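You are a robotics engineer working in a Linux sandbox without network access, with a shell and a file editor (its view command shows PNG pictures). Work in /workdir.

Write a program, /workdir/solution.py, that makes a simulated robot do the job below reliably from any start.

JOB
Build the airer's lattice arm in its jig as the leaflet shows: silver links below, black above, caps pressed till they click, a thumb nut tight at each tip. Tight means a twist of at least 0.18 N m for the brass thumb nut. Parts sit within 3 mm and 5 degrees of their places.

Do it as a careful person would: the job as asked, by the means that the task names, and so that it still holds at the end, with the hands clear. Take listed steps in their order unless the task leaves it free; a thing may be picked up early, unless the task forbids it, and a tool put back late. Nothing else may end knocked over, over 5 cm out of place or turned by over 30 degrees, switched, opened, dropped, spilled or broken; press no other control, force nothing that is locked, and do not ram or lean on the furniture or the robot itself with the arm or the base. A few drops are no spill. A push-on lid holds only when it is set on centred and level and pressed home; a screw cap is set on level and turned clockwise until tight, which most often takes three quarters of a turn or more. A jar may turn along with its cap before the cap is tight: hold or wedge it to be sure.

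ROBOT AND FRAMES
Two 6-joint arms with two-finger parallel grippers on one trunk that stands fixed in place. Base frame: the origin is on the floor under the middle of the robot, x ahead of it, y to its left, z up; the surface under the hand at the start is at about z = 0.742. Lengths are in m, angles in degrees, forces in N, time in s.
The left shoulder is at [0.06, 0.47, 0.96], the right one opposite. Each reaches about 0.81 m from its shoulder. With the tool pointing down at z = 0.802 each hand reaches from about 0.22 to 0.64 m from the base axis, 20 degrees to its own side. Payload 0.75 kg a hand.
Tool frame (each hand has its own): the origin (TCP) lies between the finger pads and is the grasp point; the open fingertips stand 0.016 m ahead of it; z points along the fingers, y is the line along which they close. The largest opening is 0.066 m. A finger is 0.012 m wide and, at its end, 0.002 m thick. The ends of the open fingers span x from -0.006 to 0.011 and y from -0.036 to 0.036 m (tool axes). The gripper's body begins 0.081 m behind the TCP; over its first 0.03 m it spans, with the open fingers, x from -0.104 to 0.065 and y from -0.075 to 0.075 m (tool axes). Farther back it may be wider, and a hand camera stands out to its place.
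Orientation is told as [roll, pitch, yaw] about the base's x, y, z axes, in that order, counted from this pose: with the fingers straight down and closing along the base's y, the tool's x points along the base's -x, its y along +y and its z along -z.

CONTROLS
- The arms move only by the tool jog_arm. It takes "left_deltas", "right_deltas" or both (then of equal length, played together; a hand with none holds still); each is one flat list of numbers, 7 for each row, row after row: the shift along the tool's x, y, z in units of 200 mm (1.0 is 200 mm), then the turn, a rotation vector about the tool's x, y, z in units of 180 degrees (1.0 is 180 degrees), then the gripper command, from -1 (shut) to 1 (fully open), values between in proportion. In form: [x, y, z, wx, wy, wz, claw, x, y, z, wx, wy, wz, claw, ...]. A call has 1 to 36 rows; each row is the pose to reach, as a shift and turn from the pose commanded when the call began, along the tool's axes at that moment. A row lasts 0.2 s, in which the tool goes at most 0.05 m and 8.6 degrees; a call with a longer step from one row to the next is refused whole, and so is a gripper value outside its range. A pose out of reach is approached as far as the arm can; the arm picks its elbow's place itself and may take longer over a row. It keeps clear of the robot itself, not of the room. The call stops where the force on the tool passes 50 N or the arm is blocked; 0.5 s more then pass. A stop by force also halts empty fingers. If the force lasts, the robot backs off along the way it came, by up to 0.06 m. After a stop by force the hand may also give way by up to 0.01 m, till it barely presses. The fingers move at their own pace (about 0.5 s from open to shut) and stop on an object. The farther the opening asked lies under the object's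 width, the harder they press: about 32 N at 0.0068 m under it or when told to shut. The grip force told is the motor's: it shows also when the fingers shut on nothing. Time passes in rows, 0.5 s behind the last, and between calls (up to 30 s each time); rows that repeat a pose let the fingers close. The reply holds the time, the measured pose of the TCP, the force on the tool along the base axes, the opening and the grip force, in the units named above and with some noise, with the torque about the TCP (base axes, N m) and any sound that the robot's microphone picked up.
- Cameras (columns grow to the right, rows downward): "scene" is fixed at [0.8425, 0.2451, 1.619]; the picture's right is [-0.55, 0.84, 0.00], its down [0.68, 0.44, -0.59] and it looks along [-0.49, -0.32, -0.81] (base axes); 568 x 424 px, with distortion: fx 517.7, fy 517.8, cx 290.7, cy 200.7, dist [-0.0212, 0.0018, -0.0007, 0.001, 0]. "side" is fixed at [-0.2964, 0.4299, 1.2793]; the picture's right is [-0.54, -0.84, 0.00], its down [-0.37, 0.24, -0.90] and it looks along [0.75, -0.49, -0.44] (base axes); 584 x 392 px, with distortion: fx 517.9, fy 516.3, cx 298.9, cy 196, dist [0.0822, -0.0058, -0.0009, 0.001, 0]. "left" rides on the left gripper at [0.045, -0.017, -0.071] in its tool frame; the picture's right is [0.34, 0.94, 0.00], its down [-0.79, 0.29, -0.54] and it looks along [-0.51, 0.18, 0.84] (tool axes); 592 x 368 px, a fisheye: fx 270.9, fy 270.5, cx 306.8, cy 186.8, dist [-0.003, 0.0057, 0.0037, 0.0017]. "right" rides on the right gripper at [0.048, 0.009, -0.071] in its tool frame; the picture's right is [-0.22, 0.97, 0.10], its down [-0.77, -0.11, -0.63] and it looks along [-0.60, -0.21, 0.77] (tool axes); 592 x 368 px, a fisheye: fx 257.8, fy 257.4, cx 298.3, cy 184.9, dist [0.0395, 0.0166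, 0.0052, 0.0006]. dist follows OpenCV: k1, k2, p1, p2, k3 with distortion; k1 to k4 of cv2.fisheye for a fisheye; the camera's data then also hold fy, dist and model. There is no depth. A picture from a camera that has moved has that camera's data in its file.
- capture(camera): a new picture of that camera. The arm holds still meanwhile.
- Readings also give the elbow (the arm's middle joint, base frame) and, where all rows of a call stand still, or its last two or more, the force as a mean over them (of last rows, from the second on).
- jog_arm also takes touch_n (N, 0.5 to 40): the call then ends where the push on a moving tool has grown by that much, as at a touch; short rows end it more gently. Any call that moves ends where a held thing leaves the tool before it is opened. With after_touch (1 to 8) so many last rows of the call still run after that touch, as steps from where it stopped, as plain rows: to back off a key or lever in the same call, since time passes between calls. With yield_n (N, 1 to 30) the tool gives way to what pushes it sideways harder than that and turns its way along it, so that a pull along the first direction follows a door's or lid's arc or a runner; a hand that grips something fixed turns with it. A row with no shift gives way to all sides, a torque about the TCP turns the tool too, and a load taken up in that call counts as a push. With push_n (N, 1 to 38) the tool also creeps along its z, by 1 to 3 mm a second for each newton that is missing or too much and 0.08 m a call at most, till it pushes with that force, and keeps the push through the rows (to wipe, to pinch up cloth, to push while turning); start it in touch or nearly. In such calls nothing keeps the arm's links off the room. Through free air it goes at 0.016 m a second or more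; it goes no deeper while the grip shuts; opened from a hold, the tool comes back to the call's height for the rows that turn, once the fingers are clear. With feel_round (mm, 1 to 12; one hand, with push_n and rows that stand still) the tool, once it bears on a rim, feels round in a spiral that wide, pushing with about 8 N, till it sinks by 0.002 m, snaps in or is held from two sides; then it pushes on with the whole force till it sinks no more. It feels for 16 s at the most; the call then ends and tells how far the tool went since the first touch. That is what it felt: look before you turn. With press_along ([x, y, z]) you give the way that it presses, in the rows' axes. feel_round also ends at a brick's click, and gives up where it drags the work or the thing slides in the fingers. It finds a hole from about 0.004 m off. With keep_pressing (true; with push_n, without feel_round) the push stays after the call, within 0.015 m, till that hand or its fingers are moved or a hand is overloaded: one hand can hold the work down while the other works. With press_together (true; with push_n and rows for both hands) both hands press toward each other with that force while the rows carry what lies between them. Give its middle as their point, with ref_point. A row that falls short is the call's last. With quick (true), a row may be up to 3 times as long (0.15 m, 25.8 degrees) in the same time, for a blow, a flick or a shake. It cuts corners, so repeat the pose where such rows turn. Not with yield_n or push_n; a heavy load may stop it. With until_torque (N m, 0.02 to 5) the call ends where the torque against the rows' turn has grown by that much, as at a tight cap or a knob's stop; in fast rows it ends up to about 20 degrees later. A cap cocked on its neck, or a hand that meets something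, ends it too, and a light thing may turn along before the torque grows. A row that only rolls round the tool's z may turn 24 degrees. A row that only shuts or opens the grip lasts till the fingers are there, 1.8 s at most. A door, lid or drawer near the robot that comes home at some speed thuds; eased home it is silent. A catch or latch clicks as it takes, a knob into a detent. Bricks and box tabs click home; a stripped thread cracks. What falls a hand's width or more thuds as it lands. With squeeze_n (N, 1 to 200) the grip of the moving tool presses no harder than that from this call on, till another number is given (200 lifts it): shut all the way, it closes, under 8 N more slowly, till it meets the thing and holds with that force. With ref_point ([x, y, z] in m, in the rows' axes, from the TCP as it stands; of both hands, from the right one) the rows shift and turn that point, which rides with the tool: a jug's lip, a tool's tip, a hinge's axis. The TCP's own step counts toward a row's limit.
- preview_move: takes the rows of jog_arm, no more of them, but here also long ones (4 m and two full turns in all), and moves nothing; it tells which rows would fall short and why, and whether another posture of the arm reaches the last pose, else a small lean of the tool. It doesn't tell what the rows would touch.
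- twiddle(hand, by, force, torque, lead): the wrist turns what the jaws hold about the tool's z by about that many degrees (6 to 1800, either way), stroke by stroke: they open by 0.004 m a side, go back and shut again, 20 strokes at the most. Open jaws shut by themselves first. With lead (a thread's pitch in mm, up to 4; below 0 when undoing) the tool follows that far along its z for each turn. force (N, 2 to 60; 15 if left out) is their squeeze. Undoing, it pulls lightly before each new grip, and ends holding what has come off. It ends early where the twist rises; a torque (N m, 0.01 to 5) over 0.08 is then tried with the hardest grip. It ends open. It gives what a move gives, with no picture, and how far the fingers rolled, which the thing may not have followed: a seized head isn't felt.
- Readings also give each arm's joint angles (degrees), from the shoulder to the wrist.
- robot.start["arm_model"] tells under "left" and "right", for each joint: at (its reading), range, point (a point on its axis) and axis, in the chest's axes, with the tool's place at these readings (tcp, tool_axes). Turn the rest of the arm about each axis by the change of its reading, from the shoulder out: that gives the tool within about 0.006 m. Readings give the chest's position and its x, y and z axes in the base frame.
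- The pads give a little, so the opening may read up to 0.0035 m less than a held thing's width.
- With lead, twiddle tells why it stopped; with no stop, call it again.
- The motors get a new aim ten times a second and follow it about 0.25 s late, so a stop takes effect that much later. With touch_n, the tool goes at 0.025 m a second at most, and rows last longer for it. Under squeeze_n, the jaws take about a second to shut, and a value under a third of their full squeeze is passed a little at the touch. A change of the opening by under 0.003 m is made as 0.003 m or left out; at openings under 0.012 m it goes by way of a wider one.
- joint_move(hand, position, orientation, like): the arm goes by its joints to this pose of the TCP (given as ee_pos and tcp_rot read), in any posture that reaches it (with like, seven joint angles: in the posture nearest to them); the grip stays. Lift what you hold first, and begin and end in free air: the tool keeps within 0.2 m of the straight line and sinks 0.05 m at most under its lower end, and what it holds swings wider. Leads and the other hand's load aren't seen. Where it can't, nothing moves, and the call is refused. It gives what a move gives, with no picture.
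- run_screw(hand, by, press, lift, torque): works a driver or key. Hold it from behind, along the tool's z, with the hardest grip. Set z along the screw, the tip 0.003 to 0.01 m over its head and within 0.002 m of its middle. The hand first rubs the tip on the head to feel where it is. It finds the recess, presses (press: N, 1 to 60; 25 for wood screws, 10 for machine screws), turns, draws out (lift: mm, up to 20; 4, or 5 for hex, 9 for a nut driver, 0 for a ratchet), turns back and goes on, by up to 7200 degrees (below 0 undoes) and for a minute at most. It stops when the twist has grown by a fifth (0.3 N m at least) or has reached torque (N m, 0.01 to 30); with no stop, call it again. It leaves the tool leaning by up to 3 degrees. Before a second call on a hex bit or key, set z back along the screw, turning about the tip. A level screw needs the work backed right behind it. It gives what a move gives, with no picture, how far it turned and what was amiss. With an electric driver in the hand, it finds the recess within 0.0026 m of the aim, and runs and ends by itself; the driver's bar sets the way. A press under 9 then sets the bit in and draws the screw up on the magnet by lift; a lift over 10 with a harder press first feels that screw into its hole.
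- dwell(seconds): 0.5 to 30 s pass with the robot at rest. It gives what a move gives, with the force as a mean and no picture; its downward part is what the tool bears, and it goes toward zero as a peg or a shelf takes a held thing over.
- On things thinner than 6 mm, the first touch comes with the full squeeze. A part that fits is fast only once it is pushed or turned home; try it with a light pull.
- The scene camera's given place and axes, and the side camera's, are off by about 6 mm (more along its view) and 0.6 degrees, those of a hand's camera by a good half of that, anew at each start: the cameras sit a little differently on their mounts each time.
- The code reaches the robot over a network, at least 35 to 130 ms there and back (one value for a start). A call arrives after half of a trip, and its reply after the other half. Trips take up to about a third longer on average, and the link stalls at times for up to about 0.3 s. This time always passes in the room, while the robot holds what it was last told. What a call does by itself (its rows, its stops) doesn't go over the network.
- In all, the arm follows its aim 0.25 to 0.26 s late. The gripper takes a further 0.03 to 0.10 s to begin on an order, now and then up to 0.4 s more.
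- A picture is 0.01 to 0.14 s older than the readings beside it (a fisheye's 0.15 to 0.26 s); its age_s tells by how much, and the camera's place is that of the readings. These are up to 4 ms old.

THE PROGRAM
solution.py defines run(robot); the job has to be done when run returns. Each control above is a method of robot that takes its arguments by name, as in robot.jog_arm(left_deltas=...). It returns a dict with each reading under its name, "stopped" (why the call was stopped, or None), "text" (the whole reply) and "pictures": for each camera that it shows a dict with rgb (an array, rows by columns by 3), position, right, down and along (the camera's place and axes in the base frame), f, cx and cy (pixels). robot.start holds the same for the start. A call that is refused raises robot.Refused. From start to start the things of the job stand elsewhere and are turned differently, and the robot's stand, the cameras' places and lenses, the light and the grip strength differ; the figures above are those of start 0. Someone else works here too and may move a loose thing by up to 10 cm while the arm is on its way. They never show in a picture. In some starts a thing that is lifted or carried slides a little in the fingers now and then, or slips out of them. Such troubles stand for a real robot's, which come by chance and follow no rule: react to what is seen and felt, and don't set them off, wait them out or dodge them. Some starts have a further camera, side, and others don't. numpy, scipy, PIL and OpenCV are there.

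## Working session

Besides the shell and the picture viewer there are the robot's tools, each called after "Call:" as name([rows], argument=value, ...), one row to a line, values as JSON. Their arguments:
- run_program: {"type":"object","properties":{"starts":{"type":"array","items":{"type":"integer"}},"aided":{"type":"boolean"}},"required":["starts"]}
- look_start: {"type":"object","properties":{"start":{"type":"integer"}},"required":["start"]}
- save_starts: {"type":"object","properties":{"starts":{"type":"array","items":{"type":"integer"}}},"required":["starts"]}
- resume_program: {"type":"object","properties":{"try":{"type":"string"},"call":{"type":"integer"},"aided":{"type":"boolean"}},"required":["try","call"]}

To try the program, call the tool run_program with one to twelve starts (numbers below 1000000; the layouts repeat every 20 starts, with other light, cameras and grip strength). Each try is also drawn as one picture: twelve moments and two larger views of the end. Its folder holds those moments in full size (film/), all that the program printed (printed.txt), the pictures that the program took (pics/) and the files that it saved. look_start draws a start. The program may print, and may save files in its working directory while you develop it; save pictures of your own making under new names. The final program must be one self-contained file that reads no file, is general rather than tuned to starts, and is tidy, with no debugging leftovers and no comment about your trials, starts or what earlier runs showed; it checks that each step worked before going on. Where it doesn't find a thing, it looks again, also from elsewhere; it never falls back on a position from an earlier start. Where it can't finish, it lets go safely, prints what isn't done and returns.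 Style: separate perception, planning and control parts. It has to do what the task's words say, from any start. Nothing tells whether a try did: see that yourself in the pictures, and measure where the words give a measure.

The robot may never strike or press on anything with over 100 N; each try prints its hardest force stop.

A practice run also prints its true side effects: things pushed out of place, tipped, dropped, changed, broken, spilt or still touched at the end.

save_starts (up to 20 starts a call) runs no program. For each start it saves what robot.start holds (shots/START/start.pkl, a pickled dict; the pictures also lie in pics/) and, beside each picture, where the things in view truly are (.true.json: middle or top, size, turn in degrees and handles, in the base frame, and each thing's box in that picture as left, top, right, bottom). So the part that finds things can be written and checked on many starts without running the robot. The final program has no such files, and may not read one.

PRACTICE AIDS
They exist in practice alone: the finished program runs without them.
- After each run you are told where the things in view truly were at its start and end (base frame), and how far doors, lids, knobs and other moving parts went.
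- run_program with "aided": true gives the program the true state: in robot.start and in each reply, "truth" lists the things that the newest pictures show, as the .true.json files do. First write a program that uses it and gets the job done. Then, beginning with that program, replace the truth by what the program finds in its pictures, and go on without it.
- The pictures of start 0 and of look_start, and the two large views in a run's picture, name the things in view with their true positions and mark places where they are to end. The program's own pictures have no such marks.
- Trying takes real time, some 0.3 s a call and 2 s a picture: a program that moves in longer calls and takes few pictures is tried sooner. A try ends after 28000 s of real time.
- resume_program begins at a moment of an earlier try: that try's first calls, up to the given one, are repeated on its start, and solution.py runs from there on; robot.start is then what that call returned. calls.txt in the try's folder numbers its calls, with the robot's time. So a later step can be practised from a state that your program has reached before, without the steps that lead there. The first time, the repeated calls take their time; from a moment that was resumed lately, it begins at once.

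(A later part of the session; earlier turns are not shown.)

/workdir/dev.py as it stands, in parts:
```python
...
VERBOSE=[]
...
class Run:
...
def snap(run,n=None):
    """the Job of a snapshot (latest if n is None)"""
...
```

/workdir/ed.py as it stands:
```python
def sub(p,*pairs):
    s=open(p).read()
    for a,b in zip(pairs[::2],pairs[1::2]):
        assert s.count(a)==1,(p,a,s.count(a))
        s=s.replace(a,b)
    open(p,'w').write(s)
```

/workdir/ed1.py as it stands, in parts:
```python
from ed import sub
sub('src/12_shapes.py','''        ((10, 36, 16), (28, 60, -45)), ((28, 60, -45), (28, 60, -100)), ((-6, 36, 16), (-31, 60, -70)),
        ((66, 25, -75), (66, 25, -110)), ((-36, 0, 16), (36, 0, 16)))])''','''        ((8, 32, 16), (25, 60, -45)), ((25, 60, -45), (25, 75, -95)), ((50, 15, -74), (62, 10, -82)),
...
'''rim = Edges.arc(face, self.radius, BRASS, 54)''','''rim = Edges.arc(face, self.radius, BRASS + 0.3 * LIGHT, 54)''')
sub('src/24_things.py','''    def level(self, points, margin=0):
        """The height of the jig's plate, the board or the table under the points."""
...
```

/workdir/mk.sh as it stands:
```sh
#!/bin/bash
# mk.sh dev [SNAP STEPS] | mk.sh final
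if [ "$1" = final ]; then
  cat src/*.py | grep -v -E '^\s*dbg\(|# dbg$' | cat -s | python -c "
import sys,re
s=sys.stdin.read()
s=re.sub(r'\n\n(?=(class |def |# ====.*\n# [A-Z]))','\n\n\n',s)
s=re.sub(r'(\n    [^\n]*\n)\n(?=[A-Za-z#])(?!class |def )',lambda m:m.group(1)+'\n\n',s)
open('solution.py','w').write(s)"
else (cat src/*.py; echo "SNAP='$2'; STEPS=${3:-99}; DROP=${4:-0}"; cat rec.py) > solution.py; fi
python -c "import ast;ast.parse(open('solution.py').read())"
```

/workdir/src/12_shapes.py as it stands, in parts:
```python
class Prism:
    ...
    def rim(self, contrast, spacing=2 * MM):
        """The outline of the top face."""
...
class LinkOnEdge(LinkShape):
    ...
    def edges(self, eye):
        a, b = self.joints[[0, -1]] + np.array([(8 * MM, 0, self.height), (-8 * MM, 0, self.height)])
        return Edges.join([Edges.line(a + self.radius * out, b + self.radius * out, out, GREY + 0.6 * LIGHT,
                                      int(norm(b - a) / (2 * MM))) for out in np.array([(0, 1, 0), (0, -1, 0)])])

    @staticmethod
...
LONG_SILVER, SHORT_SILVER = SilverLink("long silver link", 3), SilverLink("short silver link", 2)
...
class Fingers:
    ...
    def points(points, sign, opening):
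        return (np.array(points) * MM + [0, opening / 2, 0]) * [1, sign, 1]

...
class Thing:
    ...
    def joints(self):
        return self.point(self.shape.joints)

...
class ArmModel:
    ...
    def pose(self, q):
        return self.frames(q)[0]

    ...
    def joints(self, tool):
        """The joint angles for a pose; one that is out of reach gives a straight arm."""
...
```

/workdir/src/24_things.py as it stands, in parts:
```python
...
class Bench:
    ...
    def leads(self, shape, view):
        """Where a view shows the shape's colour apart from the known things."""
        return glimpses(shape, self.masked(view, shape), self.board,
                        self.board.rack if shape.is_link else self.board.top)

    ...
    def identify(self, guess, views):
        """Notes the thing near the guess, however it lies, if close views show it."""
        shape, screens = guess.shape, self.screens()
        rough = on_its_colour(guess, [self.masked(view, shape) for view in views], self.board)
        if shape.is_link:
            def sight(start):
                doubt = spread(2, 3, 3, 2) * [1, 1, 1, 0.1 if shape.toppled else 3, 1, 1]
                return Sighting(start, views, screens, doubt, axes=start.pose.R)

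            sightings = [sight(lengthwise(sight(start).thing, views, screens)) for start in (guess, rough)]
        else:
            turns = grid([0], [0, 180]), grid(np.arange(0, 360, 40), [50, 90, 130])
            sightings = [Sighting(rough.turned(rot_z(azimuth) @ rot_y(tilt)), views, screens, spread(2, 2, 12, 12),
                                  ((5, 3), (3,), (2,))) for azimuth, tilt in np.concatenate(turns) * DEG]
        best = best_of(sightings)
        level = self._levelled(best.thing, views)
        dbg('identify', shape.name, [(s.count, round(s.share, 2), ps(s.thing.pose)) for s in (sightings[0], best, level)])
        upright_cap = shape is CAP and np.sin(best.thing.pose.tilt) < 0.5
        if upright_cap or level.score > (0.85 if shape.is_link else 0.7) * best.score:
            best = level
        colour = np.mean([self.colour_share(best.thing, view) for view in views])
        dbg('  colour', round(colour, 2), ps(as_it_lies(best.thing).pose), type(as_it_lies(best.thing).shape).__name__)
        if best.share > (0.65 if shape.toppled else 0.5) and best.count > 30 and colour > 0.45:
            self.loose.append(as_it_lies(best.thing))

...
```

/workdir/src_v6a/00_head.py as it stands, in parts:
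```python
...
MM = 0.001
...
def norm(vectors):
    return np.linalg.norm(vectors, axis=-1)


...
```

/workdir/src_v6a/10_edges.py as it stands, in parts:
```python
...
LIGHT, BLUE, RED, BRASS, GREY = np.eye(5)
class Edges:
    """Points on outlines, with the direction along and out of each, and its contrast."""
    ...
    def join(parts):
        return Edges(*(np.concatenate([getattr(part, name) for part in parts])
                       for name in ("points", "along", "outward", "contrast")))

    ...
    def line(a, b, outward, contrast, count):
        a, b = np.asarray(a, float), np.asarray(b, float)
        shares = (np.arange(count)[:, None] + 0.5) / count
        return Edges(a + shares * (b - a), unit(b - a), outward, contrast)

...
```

View /workdir/v/a.png

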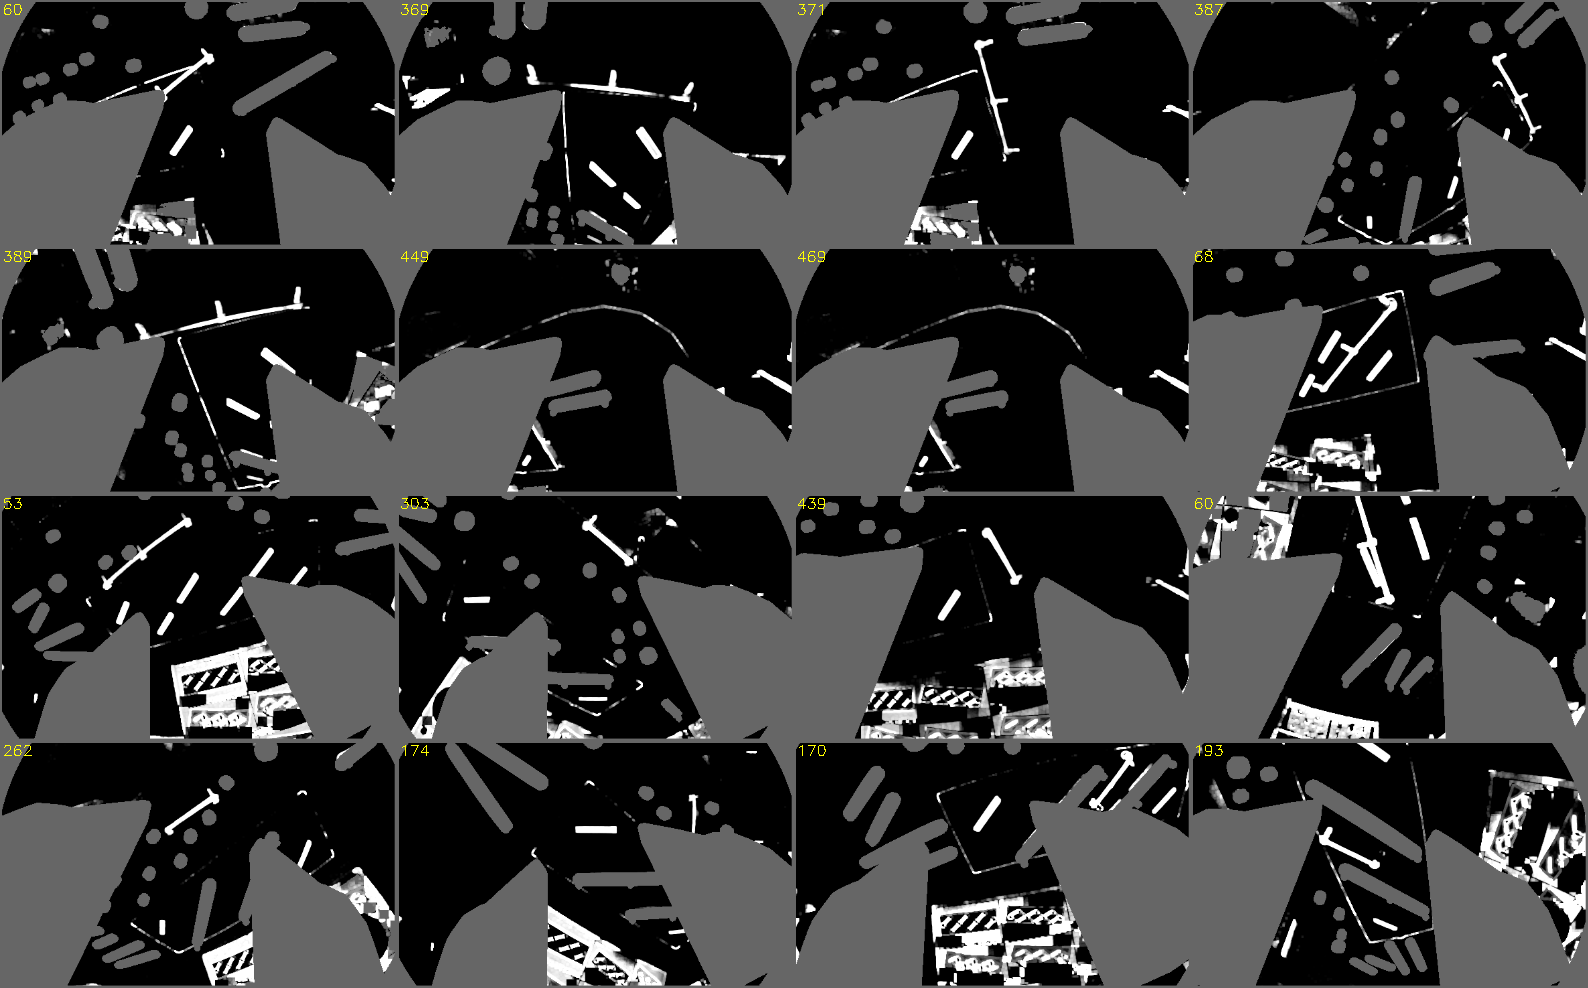

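```bash
cd /workdir && cat > t79.py <<'E'
from dev import *
R=Run('032_start1'); J=snap('032_start1'); B=J.bench; VERBOSE.append(1)
for ids in ((369,371),(389,387),(389,371)):
    V=[R[i] for i in ids]; B.loose=list(V[0].things); B.fitted={}; B.identify([l for _,l in B.leads(LONG_SILVER.on_edge,V[0]) if l.pose.p[1]>.19][0],V)
E
python t79.py; ./mk.sh dev "" 4 -1
```

```text
identify long silver link [(180, 0.72, '(-4.0 207.2 9.7 y178.0 t2.5)'), (196, 0.77, '(-16.5 207.6 9.1 y177.9 t2.2)'), (191, 0.76, '(-16.5 207.6 8.6 y177.5 t0.0)')]
  colour 0.72 (-21.5 207.8 8.6 y-2.5 t0.0) LinkOnEdge
identify long silver link [(148, 0.69, '(-10.0 206.3 7.6 y177.9 t0.1)'), (148, 0.69, '(-10.0 206.3 7.6 y177.9 t0.1)'), (146, 0.68, '(-10.0 206.3 8.0 y177.9 t0.0)')]
  colour 0.77 (-21.0 206.8 8.0 y-2.1 t0.0) LinkOnEdge
identify long silver link [(180, 0.71, '(-10.0 207.3 8.0 y177.8 t0.7)'), (180, 0.71, '(-10.0 207.3 8.0 y177.8 t0.7)'), (176, 0.7, '(-10.0 207.4 8.4 y177.8 t0.0)')]
  colour 0.73 (-21.9 207.9 8.4 y-2.2 t0.0) LinkOnEdge
```

```bash
cd /workdir && python - <<'E'
from ed import sub
sub('src/12_shapes.py','''        a, b = self.joints[[0, -1]] + np.array([(8 * MM, 0, self.height), (-8 * MM, 0, self.height)])
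        return Edges.join([Edges.line(a + self.radius * out, b + self.radius * out, out, GREY + 0.6 * LIGHT,
                                      int(norm(b - a) / (2 * MM))) for out in np.array([(0, 1, 0), (0, -1, 0)])])
''','''        rim = self.body.rim(GREY + 0.6 * LIGHT, 1.3 * MM)
        return rim[abs(rim.points[:, :1] - self.joints[:, 0]).min(1) > 8 * MM]
''')
sub('src/24_things.py','(0.65 if shape.toppled else 0.5)','(0.6 if shape.toppled else 0.5)')
E
python t79.py; ./mk.sh dev "" 4 -1
```

```text
identify long silver link [(157, 0.7, '(-4.0 207.1 9.5 y178.0 t2.5)'), (172, 0.76, '(-16.5 207.6 9.1 y178.0 t2.2)'), (172, 0.76, '(-16.5 207.6 8.6 y177.5 t0.0)')]
  colour 0.72 (-21.5 207.8 8.6 y-2.5 t0.0) LinkOnEdge
identify long silver link [(131, 0.68, '(-10.0 206.3 7.6 y177.9 t0.1)'), (134, 0.7, '(-19.6 206.7 7.6 y177.9 t0.1)'), (135, 0.7, '(-19.6 206.7 8.1 y177.8 t0.0)')]
  colour 0.8 (-21.6 206.8 8.1 y-2.2 t0.0) LinkOnEdge
identify long silver link [(163, 0.72, '(-10.0 207.2 8.1 y177.8 t1.0)'), (163, 0.72, '(-10.0 207.2 8.1 y177.8 t1.0)'), (155, 0.7, '(-10.0 207.4 8.5 y177.7 t0.0)')]
  colour 0.74 (-21.9 207.9 8.5 y-2.3 t0.0) LinkOnEdge
```

Call:
run_program(starts=[1,10,11,12,14,16,17,18])

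```text
start 1: the program ran to its end; ended at 1245 s after 636 calls; force stops 0; side effects: none; picture: runs/033_start1/film.png
truly, at the start (base frame, m): long silver link middle [0.532, 0.322, 0.78], turned 112.0 degrees; long silver link middle [0.472, 0.326, 0.78], turned 109.0 degrees; short silver link middle [0.403, 0.317, 0.781], turned -90.0 degrees; short silver link middle [0.372, 0.309, 0.781], turned 94.0 degrees; long black link middle [0.554, -0.282, 0.775], turned -99.0 degrees; long black link middle [0.512, -0.288, 0.775], turned -103.0 degrees; short black link middle [0.462, -0.286, 0.775], turned -91.0 degrees; short black link middle [0.415, -0.288, 0.775], turned 119.0 degrees; red pivot cap middle [0.326, 0.091, 0.754], turned 100.0 degrees; red pivot cap middle [0.374, 0.059, 0.765], turned 123.0 degrees; red pivot cap middle [0.368, -0.047, 0.765], turned -152.0 degrees; red pivot cap middle [0.361, -0.086, 0.765], turned -93.0 degrees; red pivot cap middle [0.409, 0.129, 0.765], turned -113.0 degrees; red pivot cap middle [0.377, 0.024, 0.765], turned -8.0 degrees; brass thumb nut middle [0.356, 0.228, 0.765], turned 35.0 degrees; red pivot cap middle [0.414, -0.021, 0.765], turned 94.0 degrees
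truly, at the end (base frame, m): long silver link middle [0.511, 0.075, 0.786], turned 134.0 degrees; long silver link middle [0.518, -0.04, 0.786], turned 134.0 degrees; short silver link middle [0.5, -0.128, 0.787], turned 134.0 degrees; short silver link middle [0.529, 0.164, 0.787], turned -46.0 degrees; long black link middle [0.554, -0.282, 0.775], turned -99.0 degrees; long black link middle [0.512, -0.288, 0.775], turned -103.0 degrees; short black link middle [0.462, -0.286, 0.775], turned -91.0 degrees; short black link middle [0.415, -0.288, 0.775], turned 119.0 degrees; red pivot cap middle [0.326, 0.091, 0.754], turned 100.0 degrees; red pivot cap middle [0.374, 0.06, 0.765], turned 123.0 degrees; red pivot cap middle [0.368, -0.048, 0.765], turned -152.0 degrees; red pivot cap middle [0.361, -0.086, 0.765], turned -93.0 degrees; red pivot cap middle [0.409, 0.129, 0.765], turned -113.0 degrees; red pivot cap middle [0.377, 0.024, 0.765], turned -8.0 degrees; brass thumb nut middle [0.356, 0.227, 0.765], turned 35.0 degrees; red pivot cap middle [0.414, -0.021, 0.765], turned 94.0 degrees
61 injected topple
62 injected
204 injected topple
206 injected
387 injected topple
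388 injected
513 injected topple
516 injected
The lattice arm is built: 8 links seated, 8 caps clicked, 2 thumb nuts tight.

start 10: the program ran to its end; ended at 1228 s after 545 calls; force stops 0; side effects: none; picture: runs/033_start10/film.png
truly, at the start (base frame, m): long silver link middle [0.463, 0.318, 0.78], turned -90.0 degrees; long silver link middle [0.428, 0.33, 0.78], turned 92.0 degrees; short silver link middle [0.394, 0.334, 0.782], turned 96.0 degrees; short silver link middle [0.35, 0.326, 0.782], turned -77.0 degrees; long black link middle [0.499, -0.288, 0.776], turned -82.0 degrees; long black link middle [0.449, -0.286, 0.776], turned -83.0 degrees; short black link middle [0.394, -0.291, 0.776], turned 107.0 degrees; short black link middle [0.346, -0.289, 0.776], turned 87.0 degrees; red pivot cap middle [0.312, 0.102, 0.766], turned 16.0 degrees; red pivot cap middle [0.307, 0.059, 0.766], turned 115.0 degrees; red pivot cap middle [0.302, 0.022, 0.766], turned 53.0 degrees; red pivot cap middle [0.312, -0.155, 0.766], turned 70.0 degrees; red pivot cap middle [0.344, 0.112, 0.766], turned 173.0 degrees; red pivot cap middle [0.341, 0.067, 0.766], turned 160.0 degrees; brass thumb nut middle [0.326, 0.205, 0.766], turned 119.0 degrees; red pivot cap middle [0.346, -0.063, 0.766], turned 120.0 degrees
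truly, at the end (base frame, m): long silver link middle [0.46, 0.077, 0.785], turned 132.0 degrees; long silver link middle [0.463, -0.033, 0.785], turned 132.0 degrees; short silver link middle [0.442, -0.116, 0.787], turned 132.0 degrees; short silver link middle [0.406, 0.218, 0.769], turned 25.0 degrees; long black link middle [0.499, -0.288, 0.776], turned -82.0 degrees; long black link middle [0.449, -0.286, 0.776], turned -83.0 degrees; short black link middle [0.394, -0.291, 0.776], turned 107.0 degrees; short black link middle [0.346, -0.289, 0.776], turned 87.0 degrees; red pivot cap middle [0.312, 0.102, 0.766], turned 16.0 degrees; red pivot cap middle [0.307, 0.059, 0.766], turned 115.0 degrees; red pivot cap middle [0.302, 0.022, 0.766], turned 53.0 degrees; red pivot cap middle [0.312, -0.155, 0.766], turned 70.0 degrees; red pivot cap middle [0.344, 0.112, 0.766], turned 173.0 degrees; red pivot cap middle [0.341, 0.067, 0.766], turned 160.0 degrees; brass thumb nut middle [0.326, 0.205, 0.766], turned 119.0 degrees; red pivot cap middle [0.346, -0.063, 0.766], turned 120.0 degrees
57 injected topple
58 injected
123 injected topple
125 injected
220 injected topple
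221 injected
384 injected topple
386 injected
404 the short silver link does not lie as it was seen
418 the short silver link does not lie as it was seen
431 the short silver link does not lie as it was seen
444 the short silver link does not lie as it was seen
458 the short silver link does not lie as it was seen
472 the short silver link does not lie as it was seen
486 the short silver link does not lie as it was seen
499 the short silver link does not lie as it was seen
512 the short silver link does not lie as it was seen
526 the short silver link does not lie as it was seen
540 the short silver link does not lie as it was seen
Stopped: the short silver link does not lie as it was seen.
Not fitted: 1 x short silver link.

start 11: the program ran to its end; ended at 2733 s after 1147 calls; force stops 0; side effects: lattice pinned3 on the floor; picture: runs/033_start11/film.png
truly, at the start (base frame, m): long silver link middle [0.452, 0.222, 0.777], turned 87.0 degrees; long silver link middle [0.405, 0.217, 0.777], turned 89.0 degrees; short silver link middle [0.373, 0.227, 0.778], turned 88.0 degrees; short silver link middle [0.34, 0.223, 0.778], turned 84.0 degrees; long black link middle [0.448, -0.387, 0.772], turned 75.0 degrees; long black link middle [0.408, -0.383, 0.772], turned -108.0 degrees; short black link middle [0.361, -0.382, 0.772], turned -88.0 degrees; short black link middle [0.308, -0.378, 0.772], turned 98.0 degrees; red pivot cap middle [0.279, -0.009, 0.763], turned 169.0 degrees; red pivot cap middle [0.301, -0.024, 0.763], turned -132.0 degrees; red pivot cap middle [0.266, -0.108, 0.751], turned -1.0 degrees; red pivot cap middle [0.259, -0.143, 0.751], turned 83.0 degrees; red pivot cap middle [0.337, -0.001, 0.763],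 turned 67.0 degrees; red pivot cap middle [0.342, -0.034, 0.763], turned 8.0 degrees; brass thumb nut middle [0.271, 0.128, 0.756], turned 148.0 degrees; red pivot cap middle [0.345, -0.078, 0.763], turned 65.0 degrees
truly, at the end (base frame, m): long silver link middle [0.437, -0.026, 0.782], turned 128.0 degrees; long silver link middle [0.433, -0.135, 0.782], turned -52.0 degrees; short silver link middle [0.409, -0.215, 0.783], turned 128.0 degrees; short silver link middle [0.255, 0.297, 0.013], turned -81.0 degrees; long black link middle [0.448, -0.387, 0.772], turned 75.0 degrees; long black link middle [0.408, -0.383, 0.772], turned -108.0 degrees; short black link middle [0.361, -0.382, 0.772], turned -88.0 degrees; short black link middle [0.308, -0.378, 0.772], turned 98.0 degrees; red pivot cap middle [0.279, -0.009, 0.763], turned 169.0 degrees; red pivot cap middle [0.301, -0.024, 0.763], turned -132.0 degrees; red pivot cap middle [0.266, -0.108, 0.751], turned -1.0 degrees; red pivot cap middle [0.259, -0.143, 0.751], turned 83.0 degrees; red pivot cap middle [0.337, -0.001, 0.763], turned 67.0 degrees; red pivot cap middle [0.343, -0.034, 0.763], turned 7.0 degrees; brass thumb nut middle [0.271, 0.126, 0.754], turned 142.0 degrees; red pivot cap middle [0.355, -0.07, 0.763], turned -8.0 degrees
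59 the left hand was stopped: stopped in row 13 (left hand): the held thing left the tool; the commanded pose is now the measured one
253 injected topple
254 injected
377 injected topple
378 injected
536 injected topple
539 injected
595 no short silver link was found within reach
651 no short silver link was found within reach
705 no short silver link was found within reach
761 no short silver link was found within reach
817 no short silver link was found within reach
869 no short silver link was found within reach
925 no short silver link was found within reach
981 no short silver link was found within reach
1035 no short silver link was found within reach
1085 no short silver link was found within reach
1142 no short silver link was found within reach
Stopped: no short silver link was found within reach.
Not fitted: 1 x short silver link.

start 12: the program ran to its end; ended at 1121 s after 561 calls; force stops 0; side effects: none; picture: runs/033_start12/film.png
truly, at the start (base frame, m): long silver link middle [0.453, 0.332, 0.774], turned 97.0 degrees; long silver link middle [0.395, 0.327, 0.774], turned -89.0 degrees; short silver link middle [0.348, 0.322, 0.776], turned -65.0 degrees; short silver link middle [0.3, 0.317, 0.776], turned 96.0 degrees; long black link middle [0.503, -0.288, 0.769], turned -93.0 degrees; long black link middle [0.455, -0.294, 0.769], turned 100.0 degrees; short black link middle [0.414, -0.296, 0.769], turned 84.0 degrees; short black link middle [0.366, -0.299, 0.769], turned -81.0 degrees; red pivot cap middle [0.267, 0.066, 0.75], turned 94.0 degrees; red pivot cap middle [0.305, 0.068, 0.76], turned 90.0 degrees; red pivot cap middle [0.274, -0.055, 0.749], turned 74.0 degrees; red pivot cap middle [0.348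, -0.114, 0.76], turned 135.0 degrees; red pivot cap middle [0.335, 0.118, 0.76], turned -163.0 degrees; red pivot cap middle [0.329, 0.045, 0.76], turned 28.0 degrees; brass thumb nut middle [0.323, 0.18, 0.76], turned -173.0 degrees; red pivot cap middle [0.34, -0.001, 0.76], turned 118.0 degrees
truly, at the end (base frame, m): long silver link middle [0.445, 0.081, 0.782], turned 136.0 degrees; long silver link middle [0.457, -0.043, 0.782], turned 136.0 degrees; short silver link middle [0.461, 0.178, 0.784], turned -44.0 degrees; short silver link middle [0.441, -0.138, 0.784], turned 136.0 degrees; long black link middle [0.503, -0.288, 0.769], turned -93.0 degrees; long black link middle [0.455, -0.294, 0.769], turned 100.0 degrees; short black link middle [0.414, -0.296, 0.769], turned 84.0 degrees; short black link middle [0.366, -0.299, 0.769], turned -81.0 degrees; red pivot cap middle [0.267, 0.066, 0.75], turned 94.0 degrees; red pivot cap middle [0.305, 0.068, 0.76], turned 90.0 degrees; red pivot cap middle [0.26, -0.036, 0.749], turned 81.0 degrees; red pivot cap middle [0.348, -0.114, 0.76], turned 135.0 degrees; red pivot cap middle [0.335, 0.118, 0.76], turned -163.0 degrees; red pivot cap middle [0.329, 0.045, 0.76], turned 28.0 degrees; brass thumb nut middle [0.323, 0.18, 0.76], turned -173.0 degrees; red pivot cap middle [0.34, -0.001, 0.76], turned 118.0 degrees
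54 injected topple
55 injected
170 injected topple
171 injected
298 injected topple
299 injected
471 injected topple
472 injected
The lattice arm is built: 8 links seated, 8 caps clicked, 2 thumb nuts tight.

start 14: the program ran to its end; ended at 896 s after 451 calls; force stops 0; side effects: none; picture: runs/033_start14/film.png
truly, at the start (base frame, m): long silver link middle [0.517, 0.318, 0.777], turned 92.0 degrees; long silver link middle [0.469, 0.326, 0.777], turned 87.0 degrees; short silver link middle [0.422, 0.329, 0.778], turned 66.0 degrees; short silver link middle [0.376, 0.332, 0.778], turned 87.0 degrees; long black link middle [0.481, -0.298, 0.772], turned -91.0 degrees; long black link middle [0.436, -0.301, 0.772], turned -77.0 degrees; short black link middle [0.388, -0.3, 0.772], turned 78.0 degrees; short black link middle [0.337, -0.29, 0.772], turned -92.0 degrees; red pivot cap middle [0.323, 0.11, 0.763], turned -50.0 degrees; red pivot cap middle [0.308, 0.076, 0.751], turned 53.0 degrees; red pivot cap middle [0.291, 0.027, 0.751], turned 46.0 degrees; red pivot cap middle [0.291, -0.077, 0.751], turned 68.0 degrees; red pivot cap middle [0.388, 0.139, 0.763], turned 2.0 degrees; red pivot cap middle [0.384, 0.043, 0.763], turned -132.0 degrees; brass thumb nut middle [0.352, 0.167, 0.762], turned 22.0 degrees; red pivot cap middle [0.366, -0.019, 0.763], turned -111.0 degrees
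truly, at the end (base frame, m): long silver link middle [0.47, -0.043, 0.782], turned -53.0 degrees; long silver link middle [0.476, 0.067, 0.782], turned 127.0 degrees; short silver link middle [0.505, 0.148, 0.784], turned -53.0 degrees; short silver link middle [0.442, -0.125, 0.784], turned 127.0 degrees; long black link middle [0.481, -0.298, 0.772], turned -91.0 degrees; long black link middle [0.436, -0.301, 0.772], turned -77.0 degrees; short black link middle [0.388, -0.3, 0.772], turned 78.0 degrees; short black link middle [0.337, -0.29, 0.772], turned -92.0 degrees; red pivot cap middle [0.323, 0.11, 0.763], turned -50.0 degrees; red pivot cap middle [0.308, 0.076, 0.751], turned 53.0 degrees; red pivot cap middle [0.291, 0.027, 0.751], turned 46.0 degrees; red pivot cap middle [0.291, -0.077, 0.751], turned 68.0 degrees; red pivot cap middle [0.389, 0.139, 0.763], turned 2.0 degrees; red pivot cap middle [0.384, 0.043, 0.763], turned -132.0 degrees; brass thumb nut middle [0.352, 0.167, 0.762], turned 22.0 degrees; red pivot cap middle [0.368, -0.02, 0.763], turned -107.0 degrees
51 injected topple
52 injected
152 injected topple
153 injected
256 injected topple
257 injected
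360 injected topple
362 injected
The lattice arm is built: 8 links seated, 8 caps clicked, 2 thumb nuts tight.

start 16: the program ran to its end; ended at 2572 s after 965 calls; force stops 0; side effects: lattice pinned3 on the floor; picture: runs/033_start16/film.png
truly, at the start (base frame, m): long silver link middle [0.438, 0.397, 0.762], turned 84.0 degrees; long silver link middle [0.392, 0.391, 0.762], turned 94.0 degrees; short silver link middle [0.326, 0.396, 0.763], turned 101.0 degrees; short silver link middle [0.291, 0.388, 0.763], turned 96.0 degrees; long black link middle [0.495, -0.204, 0.757], turned 84.0 degrees; long black link middle [0.442, -0.208, 0.757], turned 92.0 degrees; short black link middle [0.397, -0.217, 0.757], turned -82.0 degrees; short black link middle [0.35, -0.221, 0.757], turned -84.0 degrees; red pivot cap middle [0.263, 0.06, 0.737], turned -71.0 degrees; red pivot cap middle [0.257, 0.112, 0.737], turned -128.0 degrees; red pivot cap middle [0.302, 0.052, 0.748], turned -154.0 degrees; red pivot cap middle [0.305, -0.031, 0.748], turned 163.0 degrees; red pivot cap middle [0.286, 0.218, 0.748], turned 103.0 degrees; red pivot cap middle [0.298, 0.11, 0.748], turned -86.0 degrees; brass thumb nut middle [0.273, 0.292, 0.748], turned -49.0 degrees; red pivot cap middle [0.33, 0.045, 0.748], turned 31.0 degrees
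truly, at the end (base frame, m): long silver link middle [0.444, 0.038, 0.769], turned -44.0 degrees; long silver link middle [0.433, 0.154, 0.769], turned 136.0 degrees; short silver link middle [0.429, -0.051, 0.77], turned 136.0 degrees; short silver link middle [-0.151, 0.249, 0.004], turned -159.0 degrees; long black link middle [0.495, -0.204, 0.757], turned 84.0 degrees; long black link middle [0.442, -0.208, 0.757], turned 92.0 degrees; short black link middle [0.397, -0.217, 0.757], turned -82.0 degrees; short black link middle [0.35, -0.221, 0.757], turned -84.0 degrees; red pivot cap middle [0.263, 0.06, 0.737], turned -71.0 degrees; red pivot cap middle [0.257, 0.112, 0.737], turned -128.0 degrees; red pivot cap middle [0.302, 0.052, 0.748], turned -154.0 degrees; red pivot cap middle [0.305, -0.031, 0.748], turned 163.0 degrees; red pivot cap middle [0.286, 0.218, 0.748], turned 103.0 degrees; red pivot cap middle [0.298, 0.11, 0.748], turned -86.0 degrees; brass thumb nut middle [0.274, 0.291, 0.748], turned -48.0 degrees; red pivot cap middle [0.339, 0.109, 0.748], turned -13.0 degrees
64 injected topple
65 injected
131 injected topple
132 injected
190 the short silver link does not lie as it was seen
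216 injected topple
217 injected
370 no short silver link was found within reach
427 no short silver link was found within reach
478 no short silver link was found within reach
531 no short silver link was found within reach
590 no short silver link was found within reach
645 no short silver link was found within reach
694 no short silver link was found within reach
749 no short silver link was found within reach
798 no short silver link was found within reach
855 no short silver link was found within reach
906 no short silver link was found within reach
960 no short silver link was found within reach
Stopped: no short silver link was found within reach.
Not fitted: 1 x short silver link.

start 17: the program ran to its end; ended at 1108 s after 532 calls; force stops 0; side effects: none; picture: runs/033_start17/film.png
truly, at the start (base frame, m): long silver link middle [0.444, 0.355, 0.764], turned 91.0 degrees; long silver link middle [0.4, 0.342, 0.764], turned 94.0 degrees; short silver link middle [0.359, 0.332, 0.765], turned 110.0 degrees; short silver link middle [0.313, 0.337, 0.765], turned 93.0 degrees; long black link middle [0.49, -0.27, 0.758], turned 99.0 degrees; long black link middle [0.439, -0.275, 0.758], turned 108.0 degrees; short black link middle [0.391, -0.268, 0.758], turned 112.0 degrees; short black link middle [0.341, -0.278, 0.758], turned 96.0 degrees; red pivot cap middle [0.287, 0.098, 0.749], turned -105.0 degrees; red pivot cap middle [0.3, 0.045, 0.749], turned 57.0 degrees; red pivot cap middle [0.306, -0.053, 0.749], turned 175.0 degrees; red pivot cap middle [0.278, -0.135, 0.738], turned -66.0 degrees; red pivot cap middle [0.344, 0.098, 0.749], turned 159.0 degrees; red pivot cap middle [0.346, 0.064, 0.749], turned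 125.0 degrees; brass thumb nut middle [0.339, 0.222, 0.749], turned 59.0 degrees; red pivot cap middle [0.323, 0.018, 0.749], turned -128.0 degrees
truly, at the end (base frame, m): long silver link middle [0.452, -0.026, 0.771], turned 133.0 degrees; long silver link middle [0.446, 0.098, 0.771], turned -47.0 degrees; short silver link middle [0.43, -0.121, 0.773], turned 133.0 degrees; short silver link middle [0.467, 0.192, 0.773], turned -47.0 degrees; long black link middle [0.49, -0.27, 0.758], turned 99.0 degrees; long black link middle [0.44, -0.275, 0.758], turned 108.0 degrees; short black link middle [0.391, -0.268, 0.758], turned 112.0 degrees; short black link middle [0.341, -0.278, 0.758], turned 96.0 degrees; red pivot cap middle [0.287, 0.098, 0.749], turned -105.0 degrees; red pivot cap middle [0.3, 0.045, 0.749], turned 57.0 degrees; red pivot cap middle [0.247, 0.028, 0.738], turned 1.0 degrees; red pivot cap middle [0.278, -0.135, 0.738], turned -66.0 degrees; red pivot cap middle [0.344, 0.098, 0.749], turned 159.0 degrees; red pivot cap middle [0.346, 0.064, 0.749], turned 125.0 degrees; brass thumb nut middle [0.338, 0.221, 0.749], turned 58.0 degrees; red pivot cap middle [0.32, 0.032, 0.749], turned -124.0 degrees
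59 injected topple
60 injected
163 injected topple
164 injected
183 the fingers missed the long silver link
240 injected topple
241 injected
431 injected topple
432 injected
The lattice arm is built: 8 links seated, 8 caps clicked, 2 thumb nuts tight.

start 18: the program ran to its end; ended at 1574 s after 748 calls; force stops 0; side effects: none; picture: runs/033_start18/film.png
truly, at the start (base frame, m): long silver link middle [0.513, 0.214, 0.78], turned 99.0 degrees; long silver link middle [0.474, 0.236, 0.78], turned 90.0 degrees; short silver link middle [0.432, 0.225, 0.781], turned 87.0 degrees; short silver link middle [0.378, 0.229, 0.781], turned 63.0 degrees; long black link middle [0.505, -0.368, 0.775], turned -101.0 degrees; long black link middle [0.452, -0.366, 0.775], turned -99.0 degrees; short black link middle [0.404, -0.364, 0.775], turned 93.0 degrees; short black link middle [0.364, -0.363, 0.775], turned -74.0 degrees; red pivot cap middle [0.337, 0.062, 0.766], turned 35.0 degrees; red pivot cap middle [0.339, -0.034, 0.766], turned -56.0 degrees; red pivot cap middle [0.309, -0.1, 0.755], turned 133.0 degrees; red pivot cap middle [0.302, -0.216, 0.755], turned -33.0 degrees; red pivot cap middle [0.356, -0.007, 0.766], turned -128.0 degrees; red pivot cap middle [0.378, -0.037, 0.766], turned 123.0 degrees; brass thumb nut middle [0.371, 0.095, 0.766], turned 165.0 degrees; red pivot cap middle [0.379, -0.097, 0.766], turned -4.0 degrees
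truly, at the end (base frame, m): long silver link middle [0.489, -0.017, 0.786], turned 128.0 degrees; long silver link middle [0.487, -0.128, 0.786], turned 129.0 degrees; short silver link middle [0.516, 0.065, 0.787], turned -51.0 degrees; short silver link middle [0.461, -0.209, 0.787], turned 128.0 degrees; long black link middle [0.505, -0.368, 0.775], turned -101.0 degrees; long black link middle [0.452, -0.367, 0.775], turned -99.0 degrees; short black link middle [0.404, -0.364, 0.775], turned 93.0 degrees; short black link middle [0.364, -0.363, 0.775], turned -74.0 degrees; red pivot cap middle [0.337, 0.062, 0.766], turned 35.0 degrees; red pivot cap middle [0.182, -0.043, 0.053], turned 89.0 degrees; red pivot cap middle [0.304, -0.106, 0.755], turned 158.0 degrees; red pivot cap middle [0.302, -0.216, 0.755], turned -33.0 degrees; red pivot cap middle [0.351, -0.003, 0.766], turned -130.0 degrees; red pivot cap middle [0.309, -0.084, 0.756], turned 81.0 degrees; brass thumb nut middle [0.371, 0.095, 0.766], turned 165.0 degrees; red pivot cap middle [0.379, -0.097, 0.766], turned -4.0 degrees
54 injected topple
55 injected
165 injected topple
166 injected
307 injected topple
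308 injected
591 injected topple
592 injected
The lattice arm is built: 8 links seated, 8 caps clicked, 2 thumb nuts tight.
```

```bash
cd /workdir && ls runs | tail -20 && cp -r src src_v6b && wc -l src/*.py && cat lg.sh && cat mk.sh
```

```text
030_start2
030_start3
030_start4
030_start5
030_start6
030_start7
030_start8
031_start44
032_start1
032_start3
032_start7
032_start9
033_start1
033_start10
033_start11
033_start12
033_start14
033_start16
033_start17
033_start18
   141 src/00_head.py
    45 src/10_edges.py
   457 src/12_shapes.py
   153 src/20_vision.py
   267 src/22_calib.py
   367 src/24_things.py
   324 src/30_plan.py
   305 src/40_control.py
   357 src/50_job.py
  2416 total
#!/bin/bash
# lg.sh RUN FROM TO [exclude-regex]
awk -F'[][]' -v a=$2 -v b=$3 '$2>=a && $2<=b' runs/$1/dev.txt | grep -v -E "TEXT [a-z_]+ \\['stops so far[^']*'\\] None" | grep -v -E "${4:-settle}" | cut -c1-${W:-190}
#!/bin/bash
# mk.sh dev [SNAP STEPS] | mk.sh final
if [ "$1" = final ]; then
  cat src/*.py | grep -v -E '^\s*dbg\(|# dbg$' | cat -s | python -c "
import sys,re
s=sys.stdin.read()
s=re.sub(r'\n\n(?=(class |def |# ====.*\n# [A-Z]))','\n\n\n',s)
s=re.sub(r'(\n    [^\n]*\n)\n(?=[A-Za-z#])(?!class |def )',lambda m:m.group(1)+'\n\n',s)
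open('solution.py','w').write(s)"
else (cat src/*.py; echo "SNAP='$2'; STEPS=${3:-99}; DROP=${4:-0}"; cat rec.py) > solution.py; fi
python -c "import ast;ast.parse(open('solution.py').read())"
```

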